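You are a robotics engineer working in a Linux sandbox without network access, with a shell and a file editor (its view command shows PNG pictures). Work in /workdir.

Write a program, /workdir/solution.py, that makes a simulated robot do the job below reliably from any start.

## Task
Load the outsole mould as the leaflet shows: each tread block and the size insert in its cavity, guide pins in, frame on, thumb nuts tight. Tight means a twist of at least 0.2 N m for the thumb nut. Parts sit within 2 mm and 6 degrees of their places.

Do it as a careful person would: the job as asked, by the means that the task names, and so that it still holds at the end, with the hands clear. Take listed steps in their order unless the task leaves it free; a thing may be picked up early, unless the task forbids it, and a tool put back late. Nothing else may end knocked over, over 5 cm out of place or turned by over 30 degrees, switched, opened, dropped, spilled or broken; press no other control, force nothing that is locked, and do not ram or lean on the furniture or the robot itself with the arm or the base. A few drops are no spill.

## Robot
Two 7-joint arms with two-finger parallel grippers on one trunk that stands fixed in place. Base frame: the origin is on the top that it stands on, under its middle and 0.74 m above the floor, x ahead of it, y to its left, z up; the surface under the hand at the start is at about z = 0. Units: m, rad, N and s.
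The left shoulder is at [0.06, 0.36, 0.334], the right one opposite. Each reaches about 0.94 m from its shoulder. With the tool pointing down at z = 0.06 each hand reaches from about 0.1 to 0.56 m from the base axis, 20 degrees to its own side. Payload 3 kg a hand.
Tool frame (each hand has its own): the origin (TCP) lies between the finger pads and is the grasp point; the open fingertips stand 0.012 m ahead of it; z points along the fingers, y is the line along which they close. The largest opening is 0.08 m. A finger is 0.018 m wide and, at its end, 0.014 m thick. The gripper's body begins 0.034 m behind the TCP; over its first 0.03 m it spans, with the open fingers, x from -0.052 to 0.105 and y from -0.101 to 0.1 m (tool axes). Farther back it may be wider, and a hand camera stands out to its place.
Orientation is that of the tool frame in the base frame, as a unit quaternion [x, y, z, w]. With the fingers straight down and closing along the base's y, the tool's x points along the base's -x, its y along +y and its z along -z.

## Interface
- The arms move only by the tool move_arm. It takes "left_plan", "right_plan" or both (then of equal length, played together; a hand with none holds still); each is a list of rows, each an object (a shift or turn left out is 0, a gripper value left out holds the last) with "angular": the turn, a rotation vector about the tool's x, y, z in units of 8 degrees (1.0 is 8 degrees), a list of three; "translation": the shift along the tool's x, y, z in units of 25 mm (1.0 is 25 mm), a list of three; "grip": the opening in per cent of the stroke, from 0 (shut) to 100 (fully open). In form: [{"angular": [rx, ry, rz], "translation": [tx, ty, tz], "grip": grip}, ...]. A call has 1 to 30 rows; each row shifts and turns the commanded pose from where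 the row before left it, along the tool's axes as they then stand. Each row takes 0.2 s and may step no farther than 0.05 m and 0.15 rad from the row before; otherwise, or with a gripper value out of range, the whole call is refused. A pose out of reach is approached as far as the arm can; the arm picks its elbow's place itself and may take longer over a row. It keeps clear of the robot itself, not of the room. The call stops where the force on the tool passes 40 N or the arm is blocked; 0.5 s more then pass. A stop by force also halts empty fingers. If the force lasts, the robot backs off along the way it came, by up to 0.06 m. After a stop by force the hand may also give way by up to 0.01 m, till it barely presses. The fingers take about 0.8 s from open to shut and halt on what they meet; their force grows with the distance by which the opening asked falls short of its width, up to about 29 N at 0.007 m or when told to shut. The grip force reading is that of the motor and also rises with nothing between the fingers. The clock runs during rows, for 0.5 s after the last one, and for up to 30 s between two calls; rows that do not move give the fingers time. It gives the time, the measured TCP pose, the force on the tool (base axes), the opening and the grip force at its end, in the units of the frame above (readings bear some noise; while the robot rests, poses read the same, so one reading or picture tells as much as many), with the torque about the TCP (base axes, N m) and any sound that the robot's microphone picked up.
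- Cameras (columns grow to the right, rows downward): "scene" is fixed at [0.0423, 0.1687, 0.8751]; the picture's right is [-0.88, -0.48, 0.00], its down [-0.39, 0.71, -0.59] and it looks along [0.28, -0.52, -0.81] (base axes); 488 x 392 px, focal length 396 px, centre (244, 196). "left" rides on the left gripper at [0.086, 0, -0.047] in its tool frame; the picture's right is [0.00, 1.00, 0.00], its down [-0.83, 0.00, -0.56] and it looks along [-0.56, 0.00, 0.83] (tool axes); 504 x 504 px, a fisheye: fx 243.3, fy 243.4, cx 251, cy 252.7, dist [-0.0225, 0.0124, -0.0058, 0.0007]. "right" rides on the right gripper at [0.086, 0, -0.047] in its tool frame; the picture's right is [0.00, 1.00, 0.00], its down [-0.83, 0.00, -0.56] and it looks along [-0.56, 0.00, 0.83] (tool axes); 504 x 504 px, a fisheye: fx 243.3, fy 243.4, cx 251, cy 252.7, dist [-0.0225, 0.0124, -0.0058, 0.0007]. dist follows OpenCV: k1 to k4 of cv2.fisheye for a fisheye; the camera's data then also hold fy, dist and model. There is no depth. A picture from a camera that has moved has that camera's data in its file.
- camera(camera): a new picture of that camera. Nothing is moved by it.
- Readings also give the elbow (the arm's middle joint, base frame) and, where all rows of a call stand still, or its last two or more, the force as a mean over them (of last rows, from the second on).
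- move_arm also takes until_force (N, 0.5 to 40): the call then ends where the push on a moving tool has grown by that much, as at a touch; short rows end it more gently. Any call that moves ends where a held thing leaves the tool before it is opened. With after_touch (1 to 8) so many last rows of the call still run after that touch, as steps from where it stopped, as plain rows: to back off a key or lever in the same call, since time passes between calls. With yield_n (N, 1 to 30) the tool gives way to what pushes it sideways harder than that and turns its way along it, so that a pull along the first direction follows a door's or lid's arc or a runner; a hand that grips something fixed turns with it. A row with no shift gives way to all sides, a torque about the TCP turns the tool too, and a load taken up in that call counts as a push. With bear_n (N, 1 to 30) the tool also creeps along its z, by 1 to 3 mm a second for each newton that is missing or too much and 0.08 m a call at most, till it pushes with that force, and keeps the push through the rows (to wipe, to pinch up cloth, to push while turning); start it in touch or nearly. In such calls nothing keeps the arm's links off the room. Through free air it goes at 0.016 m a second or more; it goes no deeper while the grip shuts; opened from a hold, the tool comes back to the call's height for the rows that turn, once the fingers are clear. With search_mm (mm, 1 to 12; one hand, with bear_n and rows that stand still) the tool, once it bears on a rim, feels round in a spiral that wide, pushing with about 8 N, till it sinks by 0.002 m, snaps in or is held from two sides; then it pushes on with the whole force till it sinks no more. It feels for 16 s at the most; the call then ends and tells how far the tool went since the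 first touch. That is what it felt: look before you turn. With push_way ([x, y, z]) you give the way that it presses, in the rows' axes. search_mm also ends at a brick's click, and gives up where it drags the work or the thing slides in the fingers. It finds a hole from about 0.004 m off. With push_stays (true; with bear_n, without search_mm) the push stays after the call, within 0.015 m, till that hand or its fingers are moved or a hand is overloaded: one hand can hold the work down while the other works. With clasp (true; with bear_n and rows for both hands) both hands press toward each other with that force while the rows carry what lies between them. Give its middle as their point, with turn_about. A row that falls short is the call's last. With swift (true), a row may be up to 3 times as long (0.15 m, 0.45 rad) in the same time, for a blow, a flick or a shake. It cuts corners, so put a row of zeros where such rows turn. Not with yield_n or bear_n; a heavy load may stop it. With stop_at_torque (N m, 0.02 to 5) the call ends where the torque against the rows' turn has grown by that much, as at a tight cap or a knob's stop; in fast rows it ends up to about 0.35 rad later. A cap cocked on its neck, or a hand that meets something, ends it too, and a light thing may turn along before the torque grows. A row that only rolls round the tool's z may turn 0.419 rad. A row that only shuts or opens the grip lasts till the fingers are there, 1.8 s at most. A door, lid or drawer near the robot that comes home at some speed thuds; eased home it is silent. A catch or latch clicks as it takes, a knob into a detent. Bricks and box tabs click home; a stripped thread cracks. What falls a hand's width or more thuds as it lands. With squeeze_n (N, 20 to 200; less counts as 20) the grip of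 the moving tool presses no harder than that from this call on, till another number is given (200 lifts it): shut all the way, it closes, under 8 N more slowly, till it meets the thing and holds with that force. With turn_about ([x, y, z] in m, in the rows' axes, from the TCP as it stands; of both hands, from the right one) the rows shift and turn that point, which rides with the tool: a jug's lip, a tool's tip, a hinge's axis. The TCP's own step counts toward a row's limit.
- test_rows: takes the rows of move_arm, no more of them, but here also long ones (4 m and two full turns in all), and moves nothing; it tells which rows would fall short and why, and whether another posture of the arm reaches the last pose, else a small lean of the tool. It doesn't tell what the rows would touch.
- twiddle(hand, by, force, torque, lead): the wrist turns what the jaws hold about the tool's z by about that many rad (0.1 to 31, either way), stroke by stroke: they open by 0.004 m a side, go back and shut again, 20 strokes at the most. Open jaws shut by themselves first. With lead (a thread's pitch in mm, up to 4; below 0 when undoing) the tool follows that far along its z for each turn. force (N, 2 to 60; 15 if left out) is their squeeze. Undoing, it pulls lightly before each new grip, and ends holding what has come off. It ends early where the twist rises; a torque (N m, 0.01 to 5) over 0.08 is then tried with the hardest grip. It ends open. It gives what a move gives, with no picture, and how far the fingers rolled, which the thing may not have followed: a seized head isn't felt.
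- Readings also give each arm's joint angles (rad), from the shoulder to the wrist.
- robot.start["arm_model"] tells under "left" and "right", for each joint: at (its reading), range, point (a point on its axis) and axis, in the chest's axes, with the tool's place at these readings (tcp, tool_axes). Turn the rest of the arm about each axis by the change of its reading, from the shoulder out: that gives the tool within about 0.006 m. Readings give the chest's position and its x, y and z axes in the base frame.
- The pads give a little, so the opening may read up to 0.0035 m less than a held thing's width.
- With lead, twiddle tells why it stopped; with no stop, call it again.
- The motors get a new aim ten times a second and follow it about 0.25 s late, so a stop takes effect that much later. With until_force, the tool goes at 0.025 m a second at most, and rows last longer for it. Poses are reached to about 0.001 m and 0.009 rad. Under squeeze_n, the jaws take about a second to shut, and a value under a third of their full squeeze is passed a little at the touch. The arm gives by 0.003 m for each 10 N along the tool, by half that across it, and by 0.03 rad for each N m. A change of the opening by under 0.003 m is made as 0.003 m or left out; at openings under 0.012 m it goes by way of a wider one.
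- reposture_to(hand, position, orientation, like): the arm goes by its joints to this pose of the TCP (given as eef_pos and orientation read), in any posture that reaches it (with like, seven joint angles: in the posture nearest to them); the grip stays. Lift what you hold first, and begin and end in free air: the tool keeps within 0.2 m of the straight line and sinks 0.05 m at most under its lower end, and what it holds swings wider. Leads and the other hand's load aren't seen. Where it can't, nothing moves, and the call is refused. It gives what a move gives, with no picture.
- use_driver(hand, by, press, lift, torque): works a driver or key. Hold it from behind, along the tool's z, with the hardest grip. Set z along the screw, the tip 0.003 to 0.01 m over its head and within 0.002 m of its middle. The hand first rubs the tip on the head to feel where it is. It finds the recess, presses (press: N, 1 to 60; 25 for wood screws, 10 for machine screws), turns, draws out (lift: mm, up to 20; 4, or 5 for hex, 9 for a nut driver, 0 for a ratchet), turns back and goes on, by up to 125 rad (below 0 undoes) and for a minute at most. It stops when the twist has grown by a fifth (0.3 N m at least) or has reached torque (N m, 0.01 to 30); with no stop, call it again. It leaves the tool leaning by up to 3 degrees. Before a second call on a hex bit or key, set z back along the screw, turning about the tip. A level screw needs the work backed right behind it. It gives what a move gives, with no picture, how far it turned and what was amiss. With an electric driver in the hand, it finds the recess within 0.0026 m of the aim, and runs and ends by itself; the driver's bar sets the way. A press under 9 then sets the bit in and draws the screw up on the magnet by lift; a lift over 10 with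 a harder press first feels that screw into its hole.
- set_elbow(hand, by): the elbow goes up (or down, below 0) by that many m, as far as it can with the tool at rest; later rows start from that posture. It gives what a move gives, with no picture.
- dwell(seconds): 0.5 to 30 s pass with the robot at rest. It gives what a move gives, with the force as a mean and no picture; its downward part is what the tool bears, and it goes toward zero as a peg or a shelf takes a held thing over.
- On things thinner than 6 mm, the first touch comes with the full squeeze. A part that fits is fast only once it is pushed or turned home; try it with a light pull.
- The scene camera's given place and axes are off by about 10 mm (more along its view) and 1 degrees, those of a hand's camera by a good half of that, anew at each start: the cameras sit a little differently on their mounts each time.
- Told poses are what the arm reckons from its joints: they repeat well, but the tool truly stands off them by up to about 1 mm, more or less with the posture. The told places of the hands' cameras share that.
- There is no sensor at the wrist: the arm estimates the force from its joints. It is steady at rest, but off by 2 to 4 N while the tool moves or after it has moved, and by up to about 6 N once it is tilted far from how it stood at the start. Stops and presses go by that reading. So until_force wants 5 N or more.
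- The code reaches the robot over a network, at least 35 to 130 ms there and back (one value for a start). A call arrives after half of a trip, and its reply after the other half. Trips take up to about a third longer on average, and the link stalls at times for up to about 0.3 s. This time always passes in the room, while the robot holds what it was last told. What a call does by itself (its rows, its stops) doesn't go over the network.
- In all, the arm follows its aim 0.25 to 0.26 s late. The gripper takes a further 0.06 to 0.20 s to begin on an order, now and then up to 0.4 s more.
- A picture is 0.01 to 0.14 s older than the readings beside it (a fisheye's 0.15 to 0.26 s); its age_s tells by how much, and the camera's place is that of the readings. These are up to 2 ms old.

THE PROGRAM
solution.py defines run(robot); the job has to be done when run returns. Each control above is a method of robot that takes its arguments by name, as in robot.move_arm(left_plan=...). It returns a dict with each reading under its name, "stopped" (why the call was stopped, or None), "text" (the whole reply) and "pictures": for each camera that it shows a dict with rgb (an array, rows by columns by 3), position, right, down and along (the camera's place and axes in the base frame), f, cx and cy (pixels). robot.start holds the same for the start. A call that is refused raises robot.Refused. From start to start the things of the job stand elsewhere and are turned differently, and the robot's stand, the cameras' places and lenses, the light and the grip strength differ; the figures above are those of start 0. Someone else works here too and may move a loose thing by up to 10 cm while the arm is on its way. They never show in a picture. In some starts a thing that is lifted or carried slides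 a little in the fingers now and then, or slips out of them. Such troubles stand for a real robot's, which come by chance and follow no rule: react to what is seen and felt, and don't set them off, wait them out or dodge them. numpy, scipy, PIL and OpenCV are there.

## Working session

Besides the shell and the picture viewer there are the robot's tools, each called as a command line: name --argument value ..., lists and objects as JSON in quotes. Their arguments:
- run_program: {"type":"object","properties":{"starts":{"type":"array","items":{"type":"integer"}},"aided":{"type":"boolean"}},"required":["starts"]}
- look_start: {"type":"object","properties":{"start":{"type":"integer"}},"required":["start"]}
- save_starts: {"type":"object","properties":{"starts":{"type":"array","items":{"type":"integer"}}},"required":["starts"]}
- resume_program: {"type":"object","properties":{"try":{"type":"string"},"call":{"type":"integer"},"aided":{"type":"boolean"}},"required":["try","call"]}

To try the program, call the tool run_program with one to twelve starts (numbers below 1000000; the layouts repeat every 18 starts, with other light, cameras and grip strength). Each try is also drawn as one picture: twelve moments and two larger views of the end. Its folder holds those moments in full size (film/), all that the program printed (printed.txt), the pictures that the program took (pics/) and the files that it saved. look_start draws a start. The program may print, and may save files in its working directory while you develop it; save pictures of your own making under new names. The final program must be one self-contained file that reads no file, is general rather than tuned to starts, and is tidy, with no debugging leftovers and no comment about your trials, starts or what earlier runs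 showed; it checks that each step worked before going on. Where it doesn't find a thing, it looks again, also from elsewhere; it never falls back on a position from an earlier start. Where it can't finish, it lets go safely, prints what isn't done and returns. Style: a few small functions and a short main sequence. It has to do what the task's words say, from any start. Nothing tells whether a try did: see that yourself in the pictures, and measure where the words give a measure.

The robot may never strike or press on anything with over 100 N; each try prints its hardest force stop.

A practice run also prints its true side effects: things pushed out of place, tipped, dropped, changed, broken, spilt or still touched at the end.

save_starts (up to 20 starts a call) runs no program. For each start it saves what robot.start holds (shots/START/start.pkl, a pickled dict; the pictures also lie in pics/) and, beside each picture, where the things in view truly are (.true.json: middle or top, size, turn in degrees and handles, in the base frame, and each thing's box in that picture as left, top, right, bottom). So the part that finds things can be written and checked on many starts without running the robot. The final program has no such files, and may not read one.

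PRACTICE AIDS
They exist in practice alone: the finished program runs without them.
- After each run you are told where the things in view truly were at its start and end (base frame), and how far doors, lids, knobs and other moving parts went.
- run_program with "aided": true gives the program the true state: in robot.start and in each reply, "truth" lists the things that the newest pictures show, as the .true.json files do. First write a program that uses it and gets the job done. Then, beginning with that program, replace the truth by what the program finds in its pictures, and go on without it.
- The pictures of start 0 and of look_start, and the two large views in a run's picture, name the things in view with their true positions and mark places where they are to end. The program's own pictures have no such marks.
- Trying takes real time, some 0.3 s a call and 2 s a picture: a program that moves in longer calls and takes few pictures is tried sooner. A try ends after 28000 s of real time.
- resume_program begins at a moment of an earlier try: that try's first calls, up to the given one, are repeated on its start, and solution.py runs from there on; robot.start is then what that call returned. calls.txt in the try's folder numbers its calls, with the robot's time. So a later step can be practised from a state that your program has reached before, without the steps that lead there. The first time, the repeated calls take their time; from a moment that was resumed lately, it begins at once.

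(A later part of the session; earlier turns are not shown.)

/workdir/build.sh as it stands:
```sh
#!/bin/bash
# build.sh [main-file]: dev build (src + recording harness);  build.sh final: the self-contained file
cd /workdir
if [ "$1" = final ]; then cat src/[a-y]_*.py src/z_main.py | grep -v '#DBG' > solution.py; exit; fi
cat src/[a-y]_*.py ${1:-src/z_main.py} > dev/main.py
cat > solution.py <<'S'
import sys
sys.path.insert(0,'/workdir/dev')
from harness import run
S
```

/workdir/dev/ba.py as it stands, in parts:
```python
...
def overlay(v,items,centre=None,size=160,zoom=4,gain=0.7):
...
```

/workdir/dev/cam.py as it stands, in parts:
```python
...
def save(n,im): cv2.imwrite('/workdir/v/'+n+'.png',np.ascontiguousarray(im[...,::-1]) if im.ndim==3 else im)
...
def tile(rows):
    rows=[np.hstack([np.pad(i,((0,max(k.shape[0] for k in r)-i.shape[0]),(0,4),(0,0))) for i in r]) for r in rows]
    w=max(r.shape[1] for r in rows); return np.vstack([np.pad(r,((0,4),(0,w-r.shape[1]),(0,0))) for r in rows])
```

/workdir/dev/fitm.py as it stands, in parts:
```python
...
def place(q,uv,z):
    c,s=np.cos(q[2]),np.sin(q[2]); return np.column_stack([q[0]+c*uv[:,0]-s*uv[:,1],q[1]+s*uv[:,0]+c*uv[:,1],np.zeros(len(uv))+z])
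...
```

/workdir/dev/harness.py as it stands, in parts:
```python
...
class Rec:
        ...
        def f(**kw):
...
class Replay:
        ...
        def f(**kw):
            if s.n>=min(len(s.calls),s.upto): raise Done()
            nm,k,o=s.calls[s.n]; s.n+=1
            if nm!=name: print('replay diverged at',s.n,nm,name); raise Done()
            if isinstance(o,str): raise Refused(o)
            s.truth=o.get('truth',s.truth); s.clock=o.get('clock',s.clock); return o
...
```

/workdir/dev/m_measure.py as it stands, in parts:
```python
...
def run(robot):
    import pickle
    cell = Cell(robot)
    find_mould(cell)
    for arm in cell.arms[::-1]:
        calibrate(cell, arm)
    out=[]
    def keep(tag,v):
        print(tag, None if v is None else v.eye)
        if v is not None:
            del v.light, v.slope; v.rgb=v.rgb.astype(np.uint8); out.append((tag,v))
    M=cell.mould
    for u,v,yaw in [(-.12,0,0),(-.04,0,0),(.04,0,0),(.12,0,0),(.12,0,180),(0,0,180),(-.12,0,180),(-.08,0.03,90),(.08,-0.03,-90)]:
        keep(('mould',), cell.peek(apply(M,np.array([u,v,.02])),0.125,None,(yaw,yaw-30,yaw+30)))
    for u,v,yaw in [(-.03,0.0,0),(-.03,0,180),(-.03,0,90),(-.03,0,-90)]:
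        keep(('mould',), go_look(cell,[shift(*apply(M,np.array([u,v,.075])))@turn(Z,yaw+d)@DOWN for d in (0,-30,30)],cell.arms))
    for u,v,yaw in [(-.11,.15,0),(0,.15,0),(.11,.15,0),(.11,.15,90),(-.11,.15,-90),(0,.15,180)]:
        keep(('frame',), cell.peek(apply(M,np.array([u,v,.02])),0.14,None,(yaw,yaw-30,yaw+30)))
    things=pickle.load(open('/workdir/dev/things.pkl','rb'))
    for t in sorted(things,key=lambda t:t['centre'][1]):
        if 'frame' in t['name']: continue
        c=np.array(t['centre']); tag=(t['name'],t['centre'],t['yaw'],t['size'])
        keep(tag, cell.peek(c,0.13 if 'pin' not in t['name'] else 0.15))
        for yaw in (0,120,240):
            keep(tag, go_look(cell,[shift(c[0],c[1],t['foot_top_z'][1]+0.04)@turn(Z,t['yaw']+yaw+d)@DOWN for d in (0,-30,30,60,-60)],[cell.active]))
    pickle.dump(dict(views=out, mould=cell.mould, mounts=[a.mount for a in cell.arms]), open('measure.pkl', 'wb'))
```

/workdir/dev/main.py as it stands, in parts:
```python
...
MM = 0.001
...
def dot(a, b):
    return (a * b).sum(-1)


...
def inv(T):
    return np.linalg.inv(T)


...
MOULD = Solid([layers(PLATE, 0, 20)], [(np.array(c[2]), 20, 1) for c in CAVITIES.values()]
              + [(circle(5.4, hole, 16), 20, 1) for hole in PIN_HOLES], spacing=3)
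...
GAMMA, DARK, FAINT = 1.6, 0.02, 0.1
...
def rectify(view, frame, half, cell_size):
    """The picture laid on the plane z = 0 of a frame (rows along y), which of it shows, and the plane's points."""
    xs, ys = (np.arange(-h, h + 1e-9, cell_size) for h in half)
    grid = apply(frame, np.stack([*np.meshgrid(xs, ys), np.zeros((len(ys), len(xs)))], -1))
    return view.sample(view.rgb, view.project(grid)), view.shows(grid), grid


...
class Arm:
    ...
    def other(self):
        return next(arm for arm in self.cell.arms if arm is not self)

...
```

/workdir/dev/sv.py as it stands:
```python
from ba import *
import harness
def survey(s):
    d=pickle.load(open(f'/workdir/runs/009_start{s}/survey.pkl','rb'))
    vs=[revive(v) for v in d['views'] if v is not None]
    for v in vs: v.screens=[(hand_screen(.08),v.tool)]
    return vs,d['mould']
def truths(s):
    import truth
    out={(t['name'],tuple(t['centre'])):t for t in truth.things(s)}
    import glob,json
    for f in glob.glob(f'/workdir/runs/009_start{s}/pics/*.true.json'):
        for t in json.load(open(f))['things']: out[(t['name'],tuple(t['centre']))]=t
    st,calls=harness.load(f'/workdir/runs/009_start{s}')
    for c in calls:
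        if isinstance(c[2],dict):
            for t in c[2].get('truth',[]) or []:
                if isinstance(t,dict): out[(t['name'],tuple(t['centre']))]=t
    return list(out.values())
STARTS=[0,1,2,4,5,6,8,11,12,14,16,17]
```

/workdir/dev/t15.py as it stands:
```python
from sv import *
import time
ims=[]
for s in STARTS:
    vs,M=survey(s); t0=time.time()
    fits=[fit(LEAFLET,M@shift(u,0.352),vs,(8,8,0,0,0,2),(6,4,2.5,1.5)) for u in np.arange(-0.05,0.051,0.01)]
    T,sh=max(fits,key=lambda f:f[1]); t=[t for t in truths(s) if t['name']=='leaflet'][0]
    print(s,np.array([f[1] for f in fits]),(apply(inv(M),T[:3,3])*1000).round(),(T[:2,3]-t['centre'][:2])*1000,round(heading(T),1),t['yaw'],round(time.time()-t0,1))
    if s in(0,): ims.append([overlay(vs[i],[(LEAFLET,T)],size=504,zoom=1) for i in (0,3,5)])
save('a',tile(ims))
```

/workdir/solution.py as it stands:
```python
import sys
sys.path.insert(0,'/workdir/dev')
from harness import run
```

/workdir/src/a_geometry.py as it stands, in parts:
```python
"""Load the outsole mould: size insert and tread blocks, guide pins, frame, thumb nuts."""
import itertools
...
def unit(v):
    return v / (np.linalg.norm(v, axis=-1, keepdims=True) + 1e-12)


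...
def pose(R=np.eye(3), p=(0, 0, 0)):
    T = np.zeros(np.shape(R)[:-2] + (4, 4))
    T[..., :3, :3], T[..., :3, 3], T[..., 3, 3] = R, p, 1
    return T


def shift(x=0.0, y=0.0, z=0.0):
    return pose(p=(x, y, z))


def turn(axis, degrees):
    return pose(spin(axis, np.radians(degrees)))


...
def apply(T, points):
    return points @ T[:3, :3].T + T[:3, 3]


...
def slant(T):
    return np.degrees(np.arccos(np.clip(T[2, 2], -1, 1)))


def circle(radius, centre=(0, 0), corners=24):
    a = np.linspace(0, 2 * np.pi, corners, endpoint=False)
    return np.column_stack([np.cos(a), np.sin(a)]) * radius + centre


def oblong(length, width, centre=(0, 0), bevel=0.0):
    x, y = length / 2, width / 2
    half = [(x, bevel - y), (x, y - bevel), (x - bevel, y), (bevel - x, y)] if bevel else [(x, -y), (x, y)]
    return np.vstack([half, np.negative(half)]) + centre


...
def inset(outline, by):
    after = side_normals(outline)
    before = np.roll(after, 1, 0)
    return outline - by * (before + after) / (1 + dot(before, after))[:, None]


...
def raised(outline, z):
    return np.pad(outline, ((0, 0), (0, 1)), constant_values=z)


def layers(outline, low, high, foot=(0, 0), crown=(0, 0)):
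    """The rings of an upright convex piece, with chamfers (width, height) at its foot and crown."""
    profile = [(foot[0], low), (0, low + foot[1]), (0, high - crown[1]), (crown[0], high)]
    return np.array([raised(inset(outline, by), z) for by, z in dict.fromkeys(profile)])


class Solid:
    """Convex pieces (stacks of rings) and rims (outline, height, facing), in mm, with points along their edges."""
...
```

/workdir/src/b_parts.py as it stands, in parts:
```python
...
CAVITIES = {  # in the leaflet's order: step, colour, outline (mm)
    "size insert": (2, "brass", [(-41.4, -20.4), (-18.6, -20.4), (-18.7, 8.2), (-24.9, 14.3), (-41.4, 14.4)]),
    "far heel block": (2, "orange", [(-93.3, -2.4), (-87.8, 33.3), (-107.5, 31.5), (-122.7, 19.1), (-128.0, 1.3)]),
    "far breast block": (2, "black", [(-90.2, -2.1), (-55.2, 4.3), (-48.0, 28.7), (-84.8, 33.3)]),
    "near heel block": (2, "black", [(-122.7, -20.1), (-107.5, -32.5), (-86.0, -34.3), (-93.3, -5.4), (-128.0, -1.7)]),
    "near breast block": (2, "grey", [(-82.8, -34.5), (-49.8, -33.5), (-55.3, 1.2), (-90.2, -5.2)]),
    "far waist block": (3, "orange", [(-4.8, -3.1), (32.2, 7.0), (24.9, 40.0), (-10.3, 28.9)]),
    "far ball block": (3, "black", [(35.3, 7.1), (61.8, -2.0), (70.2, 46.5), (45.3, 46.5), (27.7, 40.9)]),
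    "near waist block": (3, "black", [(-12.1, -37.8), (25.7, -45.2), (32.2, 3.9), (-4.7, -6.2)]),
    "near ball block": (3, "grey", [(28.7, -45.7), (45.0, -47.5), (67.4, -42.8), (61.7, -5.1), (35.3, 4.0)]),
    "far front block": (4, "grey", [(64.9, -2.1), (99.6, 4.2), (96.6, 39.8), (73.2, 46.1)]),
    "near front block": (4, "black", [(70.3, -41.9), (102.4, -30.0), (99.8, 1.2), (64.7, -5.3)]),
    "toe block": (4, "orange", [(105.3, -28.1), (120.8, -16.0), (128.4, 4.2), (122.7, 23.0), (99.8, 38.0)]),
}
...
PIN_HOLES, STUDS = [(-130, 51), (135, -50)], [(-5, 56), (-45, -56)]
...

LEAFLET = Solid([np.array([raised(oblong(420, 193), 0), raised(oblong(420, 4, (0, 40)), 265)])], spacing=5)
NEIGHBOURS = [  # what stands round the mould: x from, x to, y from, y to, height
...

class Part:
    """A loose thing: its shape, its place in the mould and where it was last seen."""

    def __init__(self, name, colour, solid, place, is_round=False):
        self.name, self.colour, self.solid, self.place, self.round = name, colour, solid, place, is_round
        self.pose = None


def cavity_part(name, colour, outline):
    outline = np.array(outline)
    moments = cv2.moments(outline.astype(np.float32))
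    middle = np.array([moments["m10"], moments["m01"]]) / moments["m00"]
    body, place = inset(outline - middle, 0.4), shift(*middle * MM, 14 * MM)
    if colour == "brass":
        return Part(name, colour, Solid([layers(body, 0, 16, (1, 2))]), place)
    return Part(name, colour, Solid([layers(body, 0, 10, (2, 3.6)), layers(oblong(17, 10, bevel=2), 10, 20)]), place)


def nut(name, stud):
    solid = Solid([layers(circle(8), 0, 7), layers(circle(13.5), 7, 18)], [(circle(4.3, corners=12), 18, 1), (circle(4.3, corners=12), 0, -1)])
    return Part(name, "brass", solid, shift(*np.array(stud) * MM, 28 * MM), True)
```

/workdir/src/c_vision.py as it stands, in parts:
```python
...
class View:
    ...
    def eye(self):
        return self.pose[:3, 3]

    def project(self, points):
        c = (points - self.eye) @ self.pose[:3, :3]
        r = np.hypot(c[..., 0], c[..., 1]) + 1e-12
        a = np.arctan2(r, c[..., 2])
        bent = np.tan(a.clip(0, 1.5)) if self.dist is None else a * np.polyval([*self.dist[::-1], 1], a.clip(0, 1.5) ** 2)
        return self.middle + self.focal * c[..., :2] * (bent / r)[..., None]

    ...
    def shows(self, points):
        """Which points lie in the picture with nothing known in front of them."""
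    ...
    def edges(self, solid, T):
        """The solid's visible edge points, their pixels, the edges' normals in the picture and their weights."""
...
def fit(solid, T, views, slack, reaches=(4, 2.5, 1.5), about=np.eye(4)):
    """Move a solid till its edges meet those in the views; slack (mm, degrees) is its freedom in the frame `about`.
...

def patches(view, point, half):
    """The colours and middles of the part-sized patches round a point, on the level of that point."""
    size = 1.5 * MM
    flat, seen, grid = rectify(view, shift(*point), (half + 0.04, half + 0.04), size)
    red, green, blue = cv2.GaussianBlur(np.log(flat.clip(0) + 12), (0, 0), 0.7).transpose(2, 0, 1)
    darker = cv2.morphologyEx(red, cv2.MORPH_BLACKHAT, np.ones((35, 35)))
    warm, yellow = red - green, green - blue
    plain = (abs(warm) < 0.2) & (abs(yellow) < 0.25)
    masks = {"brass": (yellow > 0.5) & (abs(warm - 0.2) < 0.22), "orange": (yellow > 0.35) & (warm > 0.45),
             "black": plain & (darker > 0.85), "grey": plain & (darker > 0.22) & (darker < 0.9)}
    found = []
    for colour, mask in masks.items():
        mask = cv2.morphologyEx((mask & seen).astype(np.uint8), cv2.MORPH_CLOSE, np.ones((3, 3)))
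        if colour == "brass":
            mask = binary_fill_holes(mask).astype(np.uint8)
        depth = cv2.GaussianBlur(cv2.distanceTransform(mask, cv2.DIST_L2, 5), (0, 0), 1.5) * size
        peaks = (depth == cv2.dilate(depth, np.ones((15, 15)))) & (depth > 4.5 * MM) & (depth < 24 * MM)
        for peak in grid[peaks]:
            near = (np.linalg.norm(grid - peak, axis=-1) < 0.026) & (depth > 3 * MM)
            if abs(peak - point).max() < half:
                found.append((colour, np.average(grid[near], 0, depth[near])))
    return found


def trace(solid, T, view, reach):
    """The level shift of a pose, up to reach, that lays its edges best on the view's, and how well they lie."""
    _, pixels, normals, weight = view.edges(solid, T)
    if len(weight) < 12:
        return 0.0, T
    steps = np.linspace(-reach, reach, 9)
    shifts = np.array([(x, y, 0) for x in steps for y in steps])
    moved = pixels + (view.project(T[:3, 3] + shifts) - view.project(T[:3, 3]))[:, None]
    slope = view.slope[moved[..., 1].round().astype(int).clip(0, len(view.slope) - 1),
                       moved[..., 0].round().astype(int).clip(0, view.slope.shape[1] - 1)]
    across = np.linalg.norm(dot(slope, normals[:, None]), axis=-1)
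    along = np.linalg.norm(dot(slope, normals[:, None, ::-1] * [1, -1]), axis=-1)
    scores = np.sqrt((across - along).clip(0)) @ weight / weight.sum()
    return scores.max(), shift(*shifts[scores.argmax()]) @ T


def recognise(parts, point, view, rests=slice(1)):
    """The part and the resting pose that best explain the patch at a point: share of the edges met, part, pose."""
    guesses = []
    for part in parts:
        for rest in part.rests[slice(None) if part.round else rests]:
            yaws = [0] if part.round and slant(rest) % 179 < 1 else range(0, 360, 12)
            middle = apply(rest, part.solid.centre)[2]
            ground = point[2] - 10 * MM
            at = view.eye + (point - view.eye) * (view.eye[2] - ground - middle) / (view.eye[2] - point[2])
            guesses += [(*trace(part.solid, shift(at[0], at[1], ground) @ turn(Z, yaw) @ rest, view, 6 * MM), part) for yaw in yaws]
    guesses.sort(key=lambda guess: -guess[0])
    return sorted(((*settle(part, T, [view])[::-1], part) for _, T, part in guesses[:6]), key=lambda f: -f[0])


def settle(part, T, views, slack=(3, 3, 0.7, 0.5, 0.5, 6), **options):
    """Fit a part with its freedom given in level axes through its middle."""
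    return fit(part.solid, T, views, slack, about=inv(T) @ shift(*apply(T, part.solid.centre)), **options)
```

```bash
cd /workdir/dev; sed -i "s/t=\[t for t in truths(s) if t\['name'\]=='leaflet'\]\[0\]/t=([t for t in truths(s) if t['name']=='leaflet']+[dict(centre=[0,0],yaw=0)])[0]/" t15.py; python t15.py
```

```text
0 [0.19 0.19 0.19 0.2  0.2  0.21 0.21 0.29 0.29 0.2  0.21] [ 23. 355.   0.] [0.7  2.57] -90.0 -91.0 0.6
1 [0.24 0.22 0.23 0.22 0.24 0.4  0.27 0.22 0.21 0.21 0.21] [ -1. 353.   0.] [0.73 0.12] -89.6 -90.0 0.4
2 [0.36 0.36 0.37 0.48 0.36 0.3  0.31 0.29 0.29 0.31 0.32] [-21. 355.   0.] [ 2.92 -1.32] -90.6 -90.0 0.4
4 [0.31 0.33 0.31 0.31 0.34 0.46 0.33 0.31 0.3  0.3  0.3 ] [  0. 354.   0.] [ 598.28 -150.59] -90.2 0 0.5
5 [0.34 0.32 0.33 0.33 0.33 0.35 0.46 0.38 0.34 0.34 0.36] [ 13. 353.   0.] [597.6  -63.35] -90.7 0 0.6
6 [0.35 0.35 0.35 0.33 0.37 0.45 0.36 0.32 0.31 0.31 0.32] [  0. 353.   0.] [597.97 -50.17] -90.2 0 0.5
8 [0.27 0.27 0.27 0.27 0.3  0.4  0.29 0.26 0.28 0.27 0.27] [  1. 352.   0.] [-1.01 -1.35] -90.1 -90.0 0.5
11 [0.29 0.27 0.3  0.29 0.31 0.39 0.3  0.26 0.25 0.27 0.26] [  0. 352.   0.] [-0.24 -0.59] -89.7 -90.0 0.5
12 [0.31 0.32 0.33 0.31 0.35 0.48 0.34 0.3  0.29 0.29 0.3 ] [  1. 353.   0.] [ 598.65 -299.79] -89.9 0 0.6
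14 [0.32 0.3  0.3  0.34 0.36 0.52 0.32 0.28 0.24 0.29 0.3 ] [ -1. 355.   0.] [2.2  0.75] -90.0 -90.0 0.6
16 [0.27 0.26 0.27 0.25 0.27 0.4  0.29 0.25 0.24 0.25 0.25] [  1. 353.   0.] [1.19 0.8 ] -90.3 -90.0 0.5
17 [0.24 0.24 0.28 0.3  0.29 0.47 0.27 0.23 0.22 0.23 0.25] [ -2. 352.   0.] [ 597.06 -349.01] -89.9 0 0.6
```

View /workdir/v/a.png

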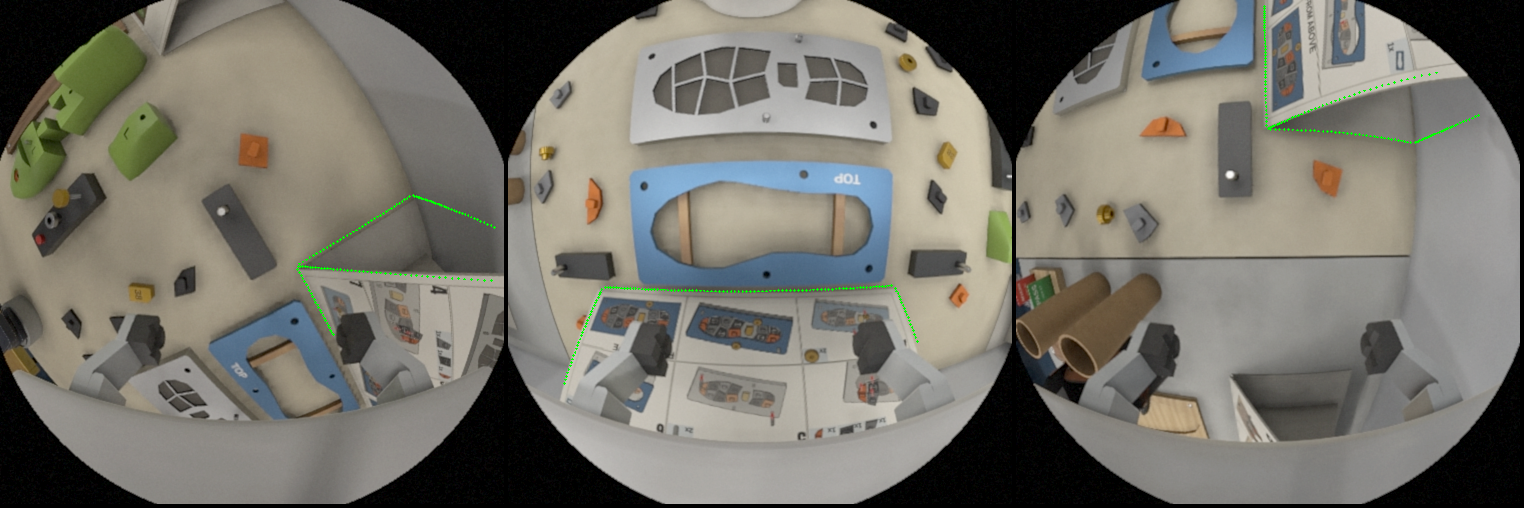

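```bash
cd /workdir/dev; rm -f ../v/a.png; cat > t15.py <<'E'
from sv import *
res={}
D={s:survey(s) for s in (1,4,8,12,14,16)}
for tv in (20,25,30,35,40,45,50,55,60):
  row=[]
  for w in (420,):
    L=Solid([np.array([raised(oblong(w, 193), 0), raised(oblong(w, 4, (0, tv)), 265)])], spacing=5)
    row.append(np.mean([fit(L,M@shift(0,0.352),vs,(3,3,0,0,0,1),(4,2.5,1.5))[1] for vs,M in D.values()]))
  print(tv,np.array(row))
E
python t15.py
```

```text
20 [0.41]
25 [0.42]
30 [0.42]
35 [0.43]
40 [0.43]
45 [0.44]
50 [0.44]
55 [0.43]
60 [0.41]
```

```bash
cd /workdir/dev; rm -f ../v/a.png; cat > t15.py <<'E'
from sv import *
ims=[]
for s,i,u in ((1,0,-.21),(1,5,.21),(8,5,.21),(14,0,-.21)):
    vs,M=survey(s); v=vs[i]
    F=M@shift(u,0.36,0.14)@pose(np.column_stack([Y,-Z,np.cross(Y,-Z)]))
    im,seen,g=rectify(v,F,(0.13,0.15),0.00075); im=(255*(im.clip(0,255)/255)**.7).astype(np.uint8).copy()
    for vv in (0.25,0.3,0.35,0.4,0.45): cv2.line(im,(int((vv-.23)/.00075),0),(int((vv-.23)/.00075),999),(0,255,255),1)
    for z in (0,.1,.2,.265): cv2.line(im,(0,int((.29-z)/.00075)),(999,int((.29-z)/.00075)),(0,255,255),1)
    ims.append(im); print(apply(inv(M),v.eye))
save('a',tile([ims]))
E
python t15.py
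```

```text
[-0.3   0.26  0.27]
[0.3  0.26 0.28]
[0.3  0.26 0.29]
[-0.3   0.26  0.28]
```

View /workdir/v/a.png

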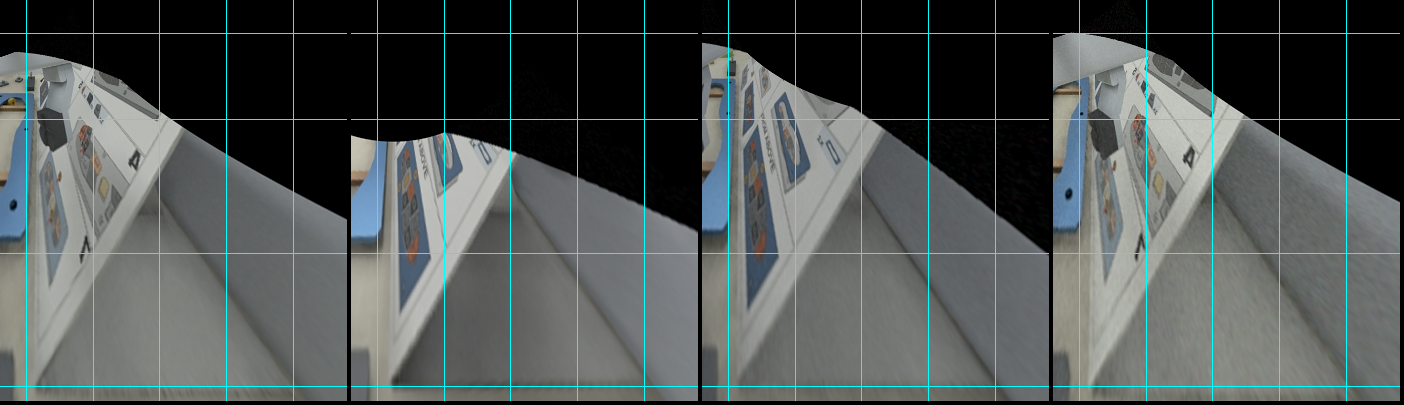

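```bash
cd /workdir && python - <<'E'
p='/workdir/src/b_parts.py'
s=open(p).read()
s=s.replace("(0, 40)), 265","(0, 50)), 265")
open(p,'w').write(s)
p='/workdir/src/c_vision.py'
s=open(p).read()
a=s.index("def recognise"); b=s.index("def settle")
s=s[:a]+'''def recognise(parts, point, view):
    """The upright parts that best explain the patch at a point, best first: share of the edges met, pose, part."""
    guesses = [(*trace(part.solid, shift(*point - 10 * MM * Z) @ turn(Z, yaw), view, 6 * MM), part)
               for part in parts for yaw in range(0, 360, 360 if part.round else 12)]
    guesses.sort(key=lambda guess: -guess[0])
    return sorted(((*settle(part, T, [view])[::-1], part) for _, T, part in guesses[:6]), key=lambda f: -f[0])


'''+s[b:]
s=s.replace("(depth > 4.5 * MM)","(depth > 6.5 * MM)")
open(p,'w').write(s)
E
./build.sh; cd dev; rm -f ../v/a.png; cat > t16.py <<'E'
from sv import *
P={n:cavity_part(n,c[1],c[2]) for n,c in CAVITIES.items()}
ims=[]
for s in STARTS:
    vs,M=survey(s)
    for t in truths(s):
        if t['size'][:2]==[0.037,0.05]:
            c=np.array(t['centre']); v=min((v for v in vs if v.shows(c[None])[0]),key=lambda v:np.linalg.norm(v.eye-c)); p=P['near ball block']
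            T=shift(*c)@turn(Z,t['yaw'])@shift(*-p.solid.centre)
            T2,sh=settle(p,T,[v]); print(s,round(sh,2),(T2[:3,3]-T[:3,3])*1000,[(k,((q-T2[:3,3])*1000).round()) for k,q in patches(v,c,0.03)])
            ims.append(overlay(v,[(p.solid,T2)],c,64,3.5))
save('a',tile([ims[:6],ims[6:]]))
E
python t16.py
```

```text
0 0.86 [ 0.8   2.52 -0.12] [('grey', array([ 5., -2., 10.]))]
1 0.84 [-0.18 -1.06  0.08] [('grey', array([-3., -1., 10.]))]
2 0.85 [-0.54  1.03  0.09] [('grey', array([ 2.,  1., 10.]))]
4 0.69 [-0.49 -0.46  0.02] [('grey', array([ 3.,  5., 10.]))]
5 0.86 [-0.42 -0.04  0.  ] [('grey', array([ 1.,  1., 10.]))]
6 0.86 [-0.57 -0.43 -0.05] [('grey', array([ 2.,  0., 10.]))]
8 0.88 [-1.46  0.24 -0.18] [('grey', array([-3.,  6., 10.]))]
11 0.78 [ 0.21  1.13 -0.  ] [('grey', array([ 3.,  2., 10.]))]
12 0.84 [0.23 0.64 0.05] [('grey', array([ 5.,  2., 10.]))]
14 0.89 [ 0.36  0.51 -0.13] [('grey', array([ 0., -8., 10.])), ('grey', array([ 9., -0., 10.])), ('grey', array([ 6.,  1., 10.]))]
16 0.78 [0.49 0.43 0.06] [('grey', array([-0.,  4., 10.]))]
17 0.85 [-0.11  0.43  0.  ] [('grey', array([-2.,  3., 10.]))]
```

View /workdir/v/a.png

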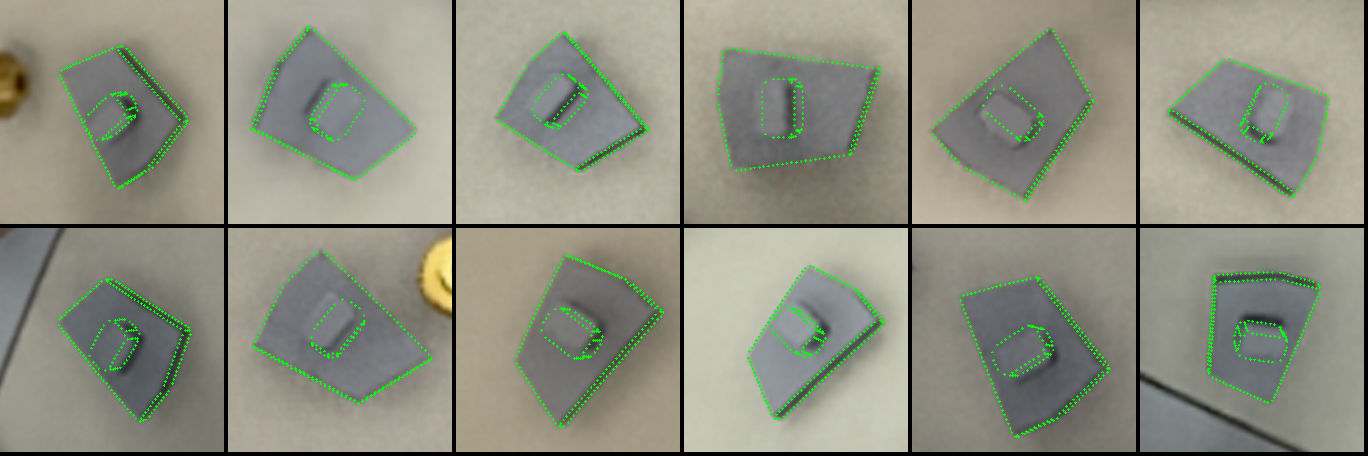

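```bash
cd /workdir/dev; rm -f ../v/a.png; cat > t16.py <<'E'
from sv import *
P={n:cavity_part(n,c[1],c[2]) for n,c in CAVITIES.items()}
SZ={(39,35,'o'):'far heel block',(41,34,'b'):'far breast block',(41,31,'b'):'near heel block',(39,35,'g'):'near breast block',(41,42,'o'):'far waist block',(41,47,'b'):'far ball block',(43,48,'b'):'near waist block',(37,50,'g'):'near ball block',(34,47,'g'):'far front block',(37,42,'b'):'near front block',(28,64,'o'):'toe block'}
acc={n:[] for n in SZ.values()}
for s in STARTS:
    vs,M=survey(s)
    for t in truths(s):
        k=(round(t['size'][0]*1000),round(t['size'][1]*1000),t['name'][0])
        if k not in SZ: continue
        p=P[SZ[k]]; c=np.array(t['centre'])
        for v in vs:
            if v.shows(raised(circle(.03,c[:2]),.01)).all() and np.linalg.norm((v.eye-c)[:2])<.17:
                T2,sh=settle(p,shift(*c)@turn(Z,t['yaw'])@shift(*-p.solid.centre),[v])
                if sh>.7: acc[p.name].append((v,T2))
pickle.dump(1,open('/tmp/x','wb'))
ims=[]
lug=Solid([layers(oblong(17,10,bevel=2),10,20)],spacing=1)
for n,l in acc.items():
    G=0
    for v,T in l:
        im=rectify(v,T@shift(z=.02),(.02,.02),.0002)[0]; g=np.log(im.mean(-1).clip(0)+12); G=G+(g-np.median(g[60:140,60:140]))/len(l)
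    im=np.repeat((128+G*500).clip(0,255).astype(np.uint8)[...,None],3,2).copy()
    o=np.array(CAVITIES[n][2]); vm=o.mean(0)-P[n].place[:2,3]*1000
    cv2.drawMarker(im,(100,100),(0,255,0),0,9); cv2.drawMarker(im,tuple(np.round(100+vm*5).astype(int)),(255,0,0),1,9)
    cv2.putText(im,n,(2,12),0,.4,(255,255,0)); ims.append(im)
    offs=np.array([(fit(lug,T@shift(*vm*MM/2),[v],(2,2,0,0,0,0),(2.5,1.5,1.5))[0][:3,3]-T[:3,3])@T[:3,:3] for v,T in l])*1000
    print(n,len(l),np.median(offs,0)[:2],'mad',np.median(abs(offs-np.median(offs,0)),0)[:2],'vertex mean',vm)
save('a',tile([ims[:6],ims[6:]]))
E
python t16.py
```

```text
far heel block 10 [-1.41  1.64] mad [0.26 0.2 ] vertex mean [-1.86  2.04]
far breast block 12 [ 0.78 -0.06] mad [0.19 0.17] vertex mean [ 1.05 -0.26]
near heel block 10 [-1.03 -1.14] mad [0.28 0.21] vertex mean [-1.44 -1.38]
near breast block 13 [-0.39 -0.22] mad [0.15 0.15] vertex mean [-0.4  -0.28]
far waist block 13 [0.06 0.05] mad [0.19 0.17] vertex mean [-0.16  0.07]
far ball block 11 [-1.26  1.47] mad [0.45 0.19] vertex mean [-1.69  2.22]
near waist block 12 [-0.73  0.09] mad [0.37 0.35] vertex mean [-1.3   0.31]
near ball block 12 [ 0.23 -1.78] mad [0.32 0.58] vertex mean [ 0.19 -2.88]
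far front block 13 [0.63 1.04] mad [0.16 0.22] vertex mean [0.81 1.26]
near front block 13 [0.55 0.07] mad [0.24 0.23] vertex mean [ 0.52 -0.05]
toe block 12 [ 2.09 -1.09] mad [0.3  0.36] vertex mean [ 2.67 -1.32]
```

View /workdir/v/a.png

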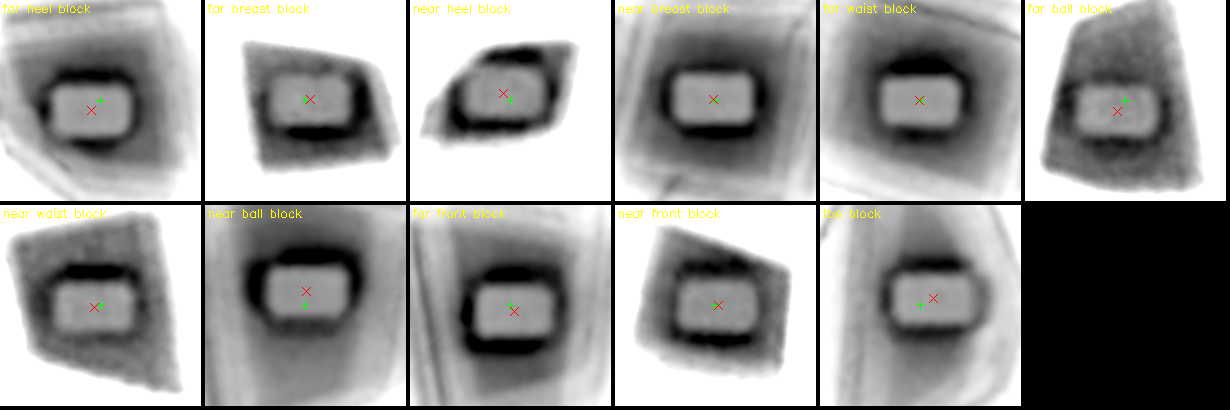

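```bash
cd /workdir && python - <<'E'
p='/workdir/src/b_parts.py'
s=open(p).read()
a=s.index("class Part")
s=s[:a]+'''class Part:
    """A loose thing: its shape, its place in the mould, how to hold it and where it was last seen.

    grips maps the hand's yaw to the width between the fingers; their tips stay above the height `floor` (mm)."""

    def __init__(self, name, colour, solid, place, grips, floor):
        self.name, self.colour, self.solid, self.place = name, colour, solid, shift(*np.multiply(place, MM))
        self.grips, self.floor, self.round = grips, floor * MM, len(grips) == 1
        self.pose, self.done = None, False

    @property
    def middle(self):
        return apply(self.pose, self.solid.centre)


def cavity_part(name, colour, outline):
    middle = np.mean(outline, 0)
    body = inset(outline - middle, 0.4)
    if colour == "brass":
        return Part(name, colour, Solid([layers(body, 0, 16, (1, 2))]), (*middle, 14), {90: 22, 270: 22, 0: 34, 180: 34}, 8)
    solid = Solid([layers(body, 0, 10, (2, 3.6)), layers(oblong(16, 10, bevel=2), 10, 20)])
    return Part(name, colour, solid, (*middle, 14), {0: 10, 180: 10, 90: 16, 270: 16}, 11)


def guide_pin(name, hole):
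    solid = Solid([layers(circle(5, corners=16), 0, 45, (1.5, 3.5), (1.5, 3.5))])
    return Part(name, "steel", solid, (*hole, 5), {0: 10}, 24)


def thumb_nut(name, stud):
    bore = circle(4.3, corners=12)
    solid = Solid([layers(circle(8), 0, 7), layers(circle(13.5), 7, 18)], [(bore, 18, 1), (bore, 0, -1)])
    return Part(name, "brass", solid, (*stud, 28), {0: 27}, 3)
'''
open(p,'w').write(s)
E
./build.sh; cd dev; rm -f ../v/a.png; cat > t17.py <<'E'
from sv import *
n=thumb_nut('n',STUDS[0]); ims=[]
for s in STARTS:
    vs,M=survey(s)
    for t in truths(s):
        if t['name']!='thumb nut': continue
        c=np.array(t['centre']); w=sorted((v for v in vs if v.shows(c[None])[0]),key=lambda v:np.linalg.norm(v.eye-c))
        print(s,(apply(inv(M),c)*1000).round(),t['tilt'],t['yaw'],t['foot_top_z'],len(w))
        im=overlay(w[0],[],c,56,2.5); cv2.putText(im,f"{s}:{t['tilt']}",(2,12),0,.45,(0,255,255)); ims.append(im)
save('a',tile([ims[:8],ims[8:16],ims[16:]]))
E
python t17.py
```

```text
0 [-204.  -64.    9.] 0 -23.0 [0.0, 0.018] 3
0 [324.  49.  13.] 90 90.0 [-0.005, 0.03] 4
1 [-324.  309.    9.] 0 145.0 [0.0, 0.018] 2
1 [113. 167.  13.] 90 127.0 [-0.005, 0.03] 5
2 [-108.  172.   13.] 90 -4.0 [-0.005, 0.03] 3
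2 [345. 105.   9.] 0 17.0 [0.0, 0.018] 4
4 [-64. 177.  13.] 90 7.0 [-0.005, 0.03] 4
4 [173. 220.  11.] 54 -5.0 [-0.008, 0.031] 4
5 [-232.   31.   12.] 66 -63.0 [-0.008, 0.032] 3
6 [-244.   -7.    9.] 0 173.0 [0.0, 0.018] 4
6 [98. 91. 11.] 54 -27.0 [-0.008, 0.031] 4
8 [-175.  -38.   10.] 9 146.0 [-0.002, 0.022] 4
8 [-32.  14.  29.] 3 58.0 [0.019, 0.039] 3
11 [-106.  -18.   27.] 89 42.0 [0.01, 0.044] 3
11 [175. -54.   9.] 180 -157.0 [0.0, 0.018] 5
12 [-58. 174.   9.] 0 -120.0 [0.0, 0.018] 4
12 [ 84. -24.  27.] 90 12.0 [0.009, 0.044] 4
14 [-193.  147.    9.] 180 -20.0 [0.0, 0.018] 3
14 [201. -46.   9.] 0 57.0 [0.0, 0.018] 5
16 [28. 94. 13.] 90 -90.0 [-0.005, 0.03] 4
16 [ 19. 187.   9.] 0 152.0 [0.0, 0.018] 3
17 [-194.  147.    9.] 0 58.0 [0.0, 0.018] 3
17 [217. 153.   9.] 0 -62.0 [0.0, 0.018] 3
```

View /workdir/v/a.png

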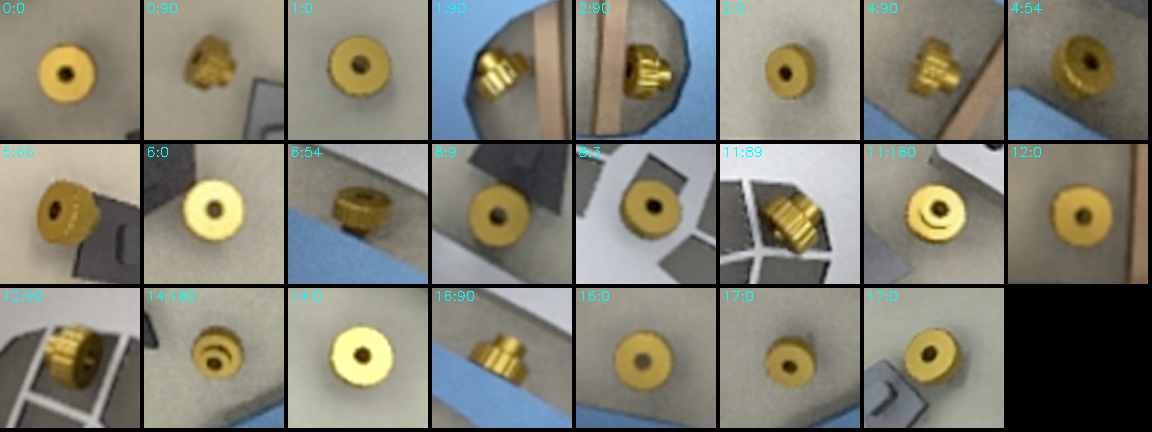

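```bash
cd /workdir && python - <<'E'
p='/workdir/src/c_vision.py'
s=open(p).read()
a=s.index("def patches")
s=s[:a]+'''def patches(view, point, half):
    """The colours and middles of the part-sized patches round a point, on the level of that point."""
    size = 1.5 * MM
    flat, seen, grid = rectify(view, shift(*point), (half + 0.04, half + 0.04), size)
    red, green, blue = cv2.medianBlur(np.log(flat.clip(0) + 12), 5).transpose(2, 0, 1)
    darker = cv2.morphologyEx(red, cv2.MORPH_BLACKHAT, np.ones((35, 35)))
    warm, yellow = red - green, green - blue
    plain = (abs(warm) < 0.2) & (abs(yellow) < 0.25)
    masks = {"brass": (yellow > 0.42) & (abs(warm - 0.17) < 0.22), "orange": (yellow > 0.35) & (warm > 0.45),
             "black": plain & (darker > 0.85), "grey": plain & (darker > 0.22) & (darker < 0.9)}
    found = []
    for colour, mask in masks.items():
        mask = cv2.morphologyEx((mask & seen).astype(np.uint8), cv2.MORPH_CLOSE, np.ones((3, 3)))
        if colour == "brass":
            mask = binary_fill_holes(mask).astype(np.uint8)
        depth = cv2.GaussianBlur(cv2.distanceTransform(mask, cv2.DIST_L2, 5), (0, 0), 1.5) * size
        peaks = (depth == cv2.dilate(depth, np.ones((15, 15)))) & (depth > 5.5 * MM) & (depth < 24 * MM)
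        points, weights = grid[depth > 3 * MM], depth[depth > 3 * MM]
        for peak in grid[peaks]:
            for _ in range(3):
                near = np.linalg.norm(points - peak, axis=-1) < 0.024
                peak = np.average(points[near], 0, weights[near])
            if abs(peak - point).max() < half:
                found.append((colour, peak))
    return found


def trace(solid, T, views, shifts):
    """How well a solid's edges lie on those in the views after the best of the shifts, and its pose then."""
    scores, total = np.zeros(len(shifts)), 12.0
    for view in views:
        _, pixels, normals, weight = view.edges(solid, T)
        moved = (pixels + (view.project(T[:3, 3] + shifts) - view.project(T[:3, 3]))[:, None]).round().astype(int)
        slope = view.slope[moved[..., 1].clip(0, len(view.slope) - 1), moved[..., 0].clip(0, view.slope.shape[1] - 1)]
        across, along = (np.linalg.norm(dot(slope, n[:, None]), axis=-1) for n in (normals, normals[:, ::-1] * [1, -1]))
        scores += np.sqrt((across - along).clip(0)) @ weight
        total += weight.sum()
    return scores.max() / total, shift(*shifts[scores.argmax()]) @ T


def settle(part, T, views, slack=(3, 3, 0.7, 0.5, 0.5, 6), **options):
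    """Fit a part with its freedom given in level axes through its middle."""
    return fit(part.solid, T, views, slack, about=inv(T) @ shift(*apply(T, part.solid.centre)), **options)


def best_fits(guesses, views, slack):
    guesses = sorted(guesses, key=lambda guess: -guess[0])[:8]
    return sorted(((*settle(part, T, views, slack)[::-1], part) for _, T, part in guesses), key=lambda f: -f[0])


def recognise(parts, point, view):
    """The upright parts that best explain the patch at a point, best first: share of the edges met, pose, part."""
    shifts = np.array([(x, y, 0) for x in range(-6, 7, 2) for y in range(-6, 7, 2)]) * MM
    return best_fits([(*trace(part.solid, shift(*point - 10 * MM * Z) @ turn(Z, yaw), [view], shifts), part)
                      for part in parts for yaw in range(0, 360, 360 if part.round else 12)], [view], (3, 3, 0.7, 0.5, 0.5, 6))


def puzzle_out(parts, point, views):
    """Like recognise, for parts that lie anyhow with their middles near a point; needs views from several sides."""
    shifts = np.array(list(itertools.product((-4, -2, 0, 2, 4), repeat=3))) * MM
    leans = [turn(Z, yaw) @ turn(Y, lean) for lean in range(0, 181, 18)
             for yaw in np.linspace(0, 360, int(20 * np.sin(np.radians(lean))) + 1, endpoint=False)]
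    return best_fits([(*trace(part.solid, shift(*point) @ lean @ turn(Z, yaw) @ shift(*-part.solid.centre), views, shifts), part)
                      for part in parts for lean in leans for yaw in range(0, 360, 360 if part.round else 20)],
                     views, (3, 3, 3, 10, 10, 10))


def meeting_point(views, points):
    """Where the views' lines of sight through the points come nearest to each other."""
    across = [np.eye(3) - np.outer(way, way) for way in (unit(p - view.eye) for view, p in zip(views, points))]
    return np.linalg.solve(sum(across) + 0.002 * np.eye(3), sum(A @ p for A, p in zip(across, points)) + 0.002 * points[0])
'''
open(p,'w').write(s)
E
./build.sh; cd dev; rm -f ../v/a.png; cat > t17.py <<'E'
from sv import *
import time,sys
g=float(sys.argv[1])
n=thumb_nut('n',STUDS[0]); ims=[]
for s in STARTS:
    vs,M=survey(s)
    fr=[t for t in truths(s) if 'frame' in t['name']]
    for v in vs:
        v.screens+=[(MOULD,M@shift(z=-.007))]
        lum=v.rgb.mean(-1,keepdims=True)+12; r=(v.rgb+12)/lum*(lum/150)**g*150
        v.light=(r/255)**GAMMA; v.slope=np.stack(np.gradient(cv2.GaussianBlur(np.log(r),(0,0),1.0),axis=(1,0)),-1)
    for t in truths(s):
        if t['name']!='thumb nut': continue
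        c=np.array(t['centre']); w=sorted((v for v in vs if v.shows(c[None])[0]),key=lambda v:np.linalg.norm(v.eye-c))[:3]
        t0=time.time(); W=[];Q=[]
        for v in w:
            l=[p for k,p in patches(v,c,0.02) if k=='brass']
            if l: W.append(v); Q.append(l[0])
        if not W: print(s,'none'); continue
        m=meeting_point(W,Q); r=puzzle_out([n],m,W); sh,T,_=r[0]; alt=next((x for x in r if x[1][:3,2]@T[:3,2]<.9),(0,T))
        print(s,len(W),((m-c)*1000).round(),'tilt',t['tilt'],round(slant(T)),'share %.2f alt %.2f (%d)'%(sh,alt[0],slant(alt[1])),((apply(T,n.solid.centre)-c)*1000).round(1),round(time.time()-t0,1))
        im=overlay(W[0],[(n.solid,T)],c,56,2.5); cv2.putText(im,f"{s}:{t['tilt']}",(2,12),0,.45,(0,255,255)); ims.append(im)
save('a',tile([ims[:8],ims[8:16],ims[16:]]))
E
python t17.py 1 > /tmp/o1 & python t17.py 0.3 > /tmp/o2; wait; paste /tmp/o1 <(cut -d' ' -f2- /tmp/o2 | sed 's/.*tilt//')
```

```text
0 3 [ 1. -1.  4.] tilt 0 3 share 0.54 alt 0.44 (164) [ 1.5 -0.7  2.5] 1.2	 0 18 share 0.46 alt 0.39 (19) [ 3.2  0.8 -0.5] 1.2
0 3 [-4.  2. -0.] tilt 90 67 share 0.46 alt 0.46 (76) [-4.8  2.6 -1.2] 1.2	 90 85 share 0.36 alt 0.34 (70) [-2.   1.6 -3.1] 1.2
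1 2 [1. 1. 1.] tilt 0 2 share 0.81 alt 0.66 (166) [ 0.7  1.  -0.8] 0.8	 0 3 share 0.78 alt 0.63 (165) [ 0.9  1.3 -1. ] 0.9
1 3 [1. 1. 2.] tilt 90 90 share 0.58 alt 0.50 (51) [ 0.2 -1.3  0.4] 1.2	 90 89 share 0.50 alt 0.44 (67) [-0.2 -1.5  2.2] 1.3
2 3 [-2. -3.  4.] tilt 90 145 share 0.57 alt 0.55 (92) [ 0.2 -1.2  5. ] 1.2	 90 90 share 0.42 alt 0.39 (124) [-0.3 -1.4  1.4] 1.2
2 3 [-0. -0.  2.] tilt 0 4 share 0.68 alt 0.54 (177) [-0.8 -0.9 -1.9] 1.2	 0 2 share 0.66 alt 0.61 (37) [-0.7 -0.3 -1.1] 1.3
4 3 [ 0. -2. -1.] tilt 90 90 share 0.58 alt 0.55 (32) [ 0.1  0.5 -1.7] 1.2	 90 86 share 0.45 alt 0.41 (124) [ 0.3 -0.1 -2.2] 1.2
4 3 [-1. -2. -1.] tilt 54 49 share 0.72 alt 0.60 (36) [-0.2 -0.3 -2.3] 1.2	 54 65 share 0.58 alt 0.47 (40) [-0.5  0.3 -1.5] 1.2
5 2 [-0.  1. -2.] tilt 66 69 share 0.78 alt 0.59 (55) [ 0.8  0.4 -1.4] 0.8	 66 69 share 0.76 alt 0.52 (55) [ 0.9  0.5 -1.4] 0.8
6 3 [-2.  0.  3.] tilt 0 2 share 0.70 alt 0.00 (2) [-0.9 -0.4 -1. ] 1.2	 0 13 share 0.61 alt 0.00 (12) [-0.9 -1.4 -0.5] 1.2
6 3 [-3. -1.  2.] tilt 54 56 share 0.67 alt 0.58 (19) [-0.7 -0.2 -1. ] 1.1	 54 64 share 0.58 alt 0.49 (37) [-0.3 -0.5  0.4] 1.2
8 3 [-1. -1.  7.] tilt 9 1 share 0.69 alt 0.60 (28) [-1.  -1.5  1.6] 1.2	 9 10 share 0.65 alt 0.60 (32) [-1.6 -0.5  2.3] 1.2
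8 3 [-2. -1.  6.] tilt 3 3 share 0.80 alt 0.00 (2) [-1.8 -0.3  1.1] 1.1	 3 17 share 0.63 alt 0.61 (16) [-0.6 -0.5  0.9] 1.2
11 3 [2. 0. 1.] tilt 89 161 share 0.57 alt 0.55 (39) [ 2.3 -0.2 -0.3] 1.2	 89 92 share 0.59 alt 0.46 (39) [ 0.6  1.7 -1.5] 1.2
11 3 [-0.  2. -1.] tilt 180 170 share 0.65 alt 0.63 (7) [-0.1  2.7  0.4] 1.2	 180 23 share 0.57 alt 0.54 (20) [-2.2  0.3 -6.7] 1.2
12 3 [ 1. -0.  2.] tilt 0 11 share 0.64 alt 0.44 (176) [ 1.1  0.1 -1.9] 1.2	 0 15 share 0.53 alt 0.47 (14) [ 1.5 -0.4 -1.1] 1.2
12 3 [-0.  1.  1.] tilt 90 91 share 0.61 alt 0.57 (77) [-0.5 -0.6 -0.1] 1.2	 90 90 share 0.57 alt 0.46 (33) [-0.5 -0.5  0.1] 1.2
14 3 [-0.  0. -4.] tilt 180 176 share 0.70 alt 0.66 (17) [-0.  -0.4 -3.3] 1.2	 180 21 share 0.62 alt 0.60 (177) [ 0.2  1.4 -7.8] 1.1
14 3 [0. 1. 3.] tilt 0 3 share 0.76 alt 0.53 (174) [ 0.1  0.6 -1.2] 1.2	 0 6 share 0.72 alt 0.00 (5) [-0.1  0.6 -1.2] 1.2
16 3 [ 1. -1. -1.] tilt 90 97 share 0.65 alt 0.51 (71) [-0.6  0.1  0.6] 1.1	 90 96 share 0.48 alt 0.44 (74) [-1.6  0.6  0.4] 1.1
16 3 [2. 0. 3.] tilt 0 1 share 0.68 alt 0.54 (163) [ 2.1  0.1 -1.1] 1.2	 0 13 share 0.54 alt 0.53 (15) [ 2.  -1.3 -1.6] 1.2
17 3 [-0. -0.  4.] tilt 0 14 share 0.63 alt 0.00 (14) [ 0.4  0.9 -0.1] 1.2	 0 15 share 0.56 alt 0.54 (12) [-1.2 -0.7 -0.1] 1.2
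17 3 [0. 0. 4.] tilt 0 3 share 0.75 alt 0.00 (2) [ 1.   0.5 -0.1] 1.2	 0 13 share 0.75 alt 0.00 (13) [-0.6  0.2  0.2] 1.2
```

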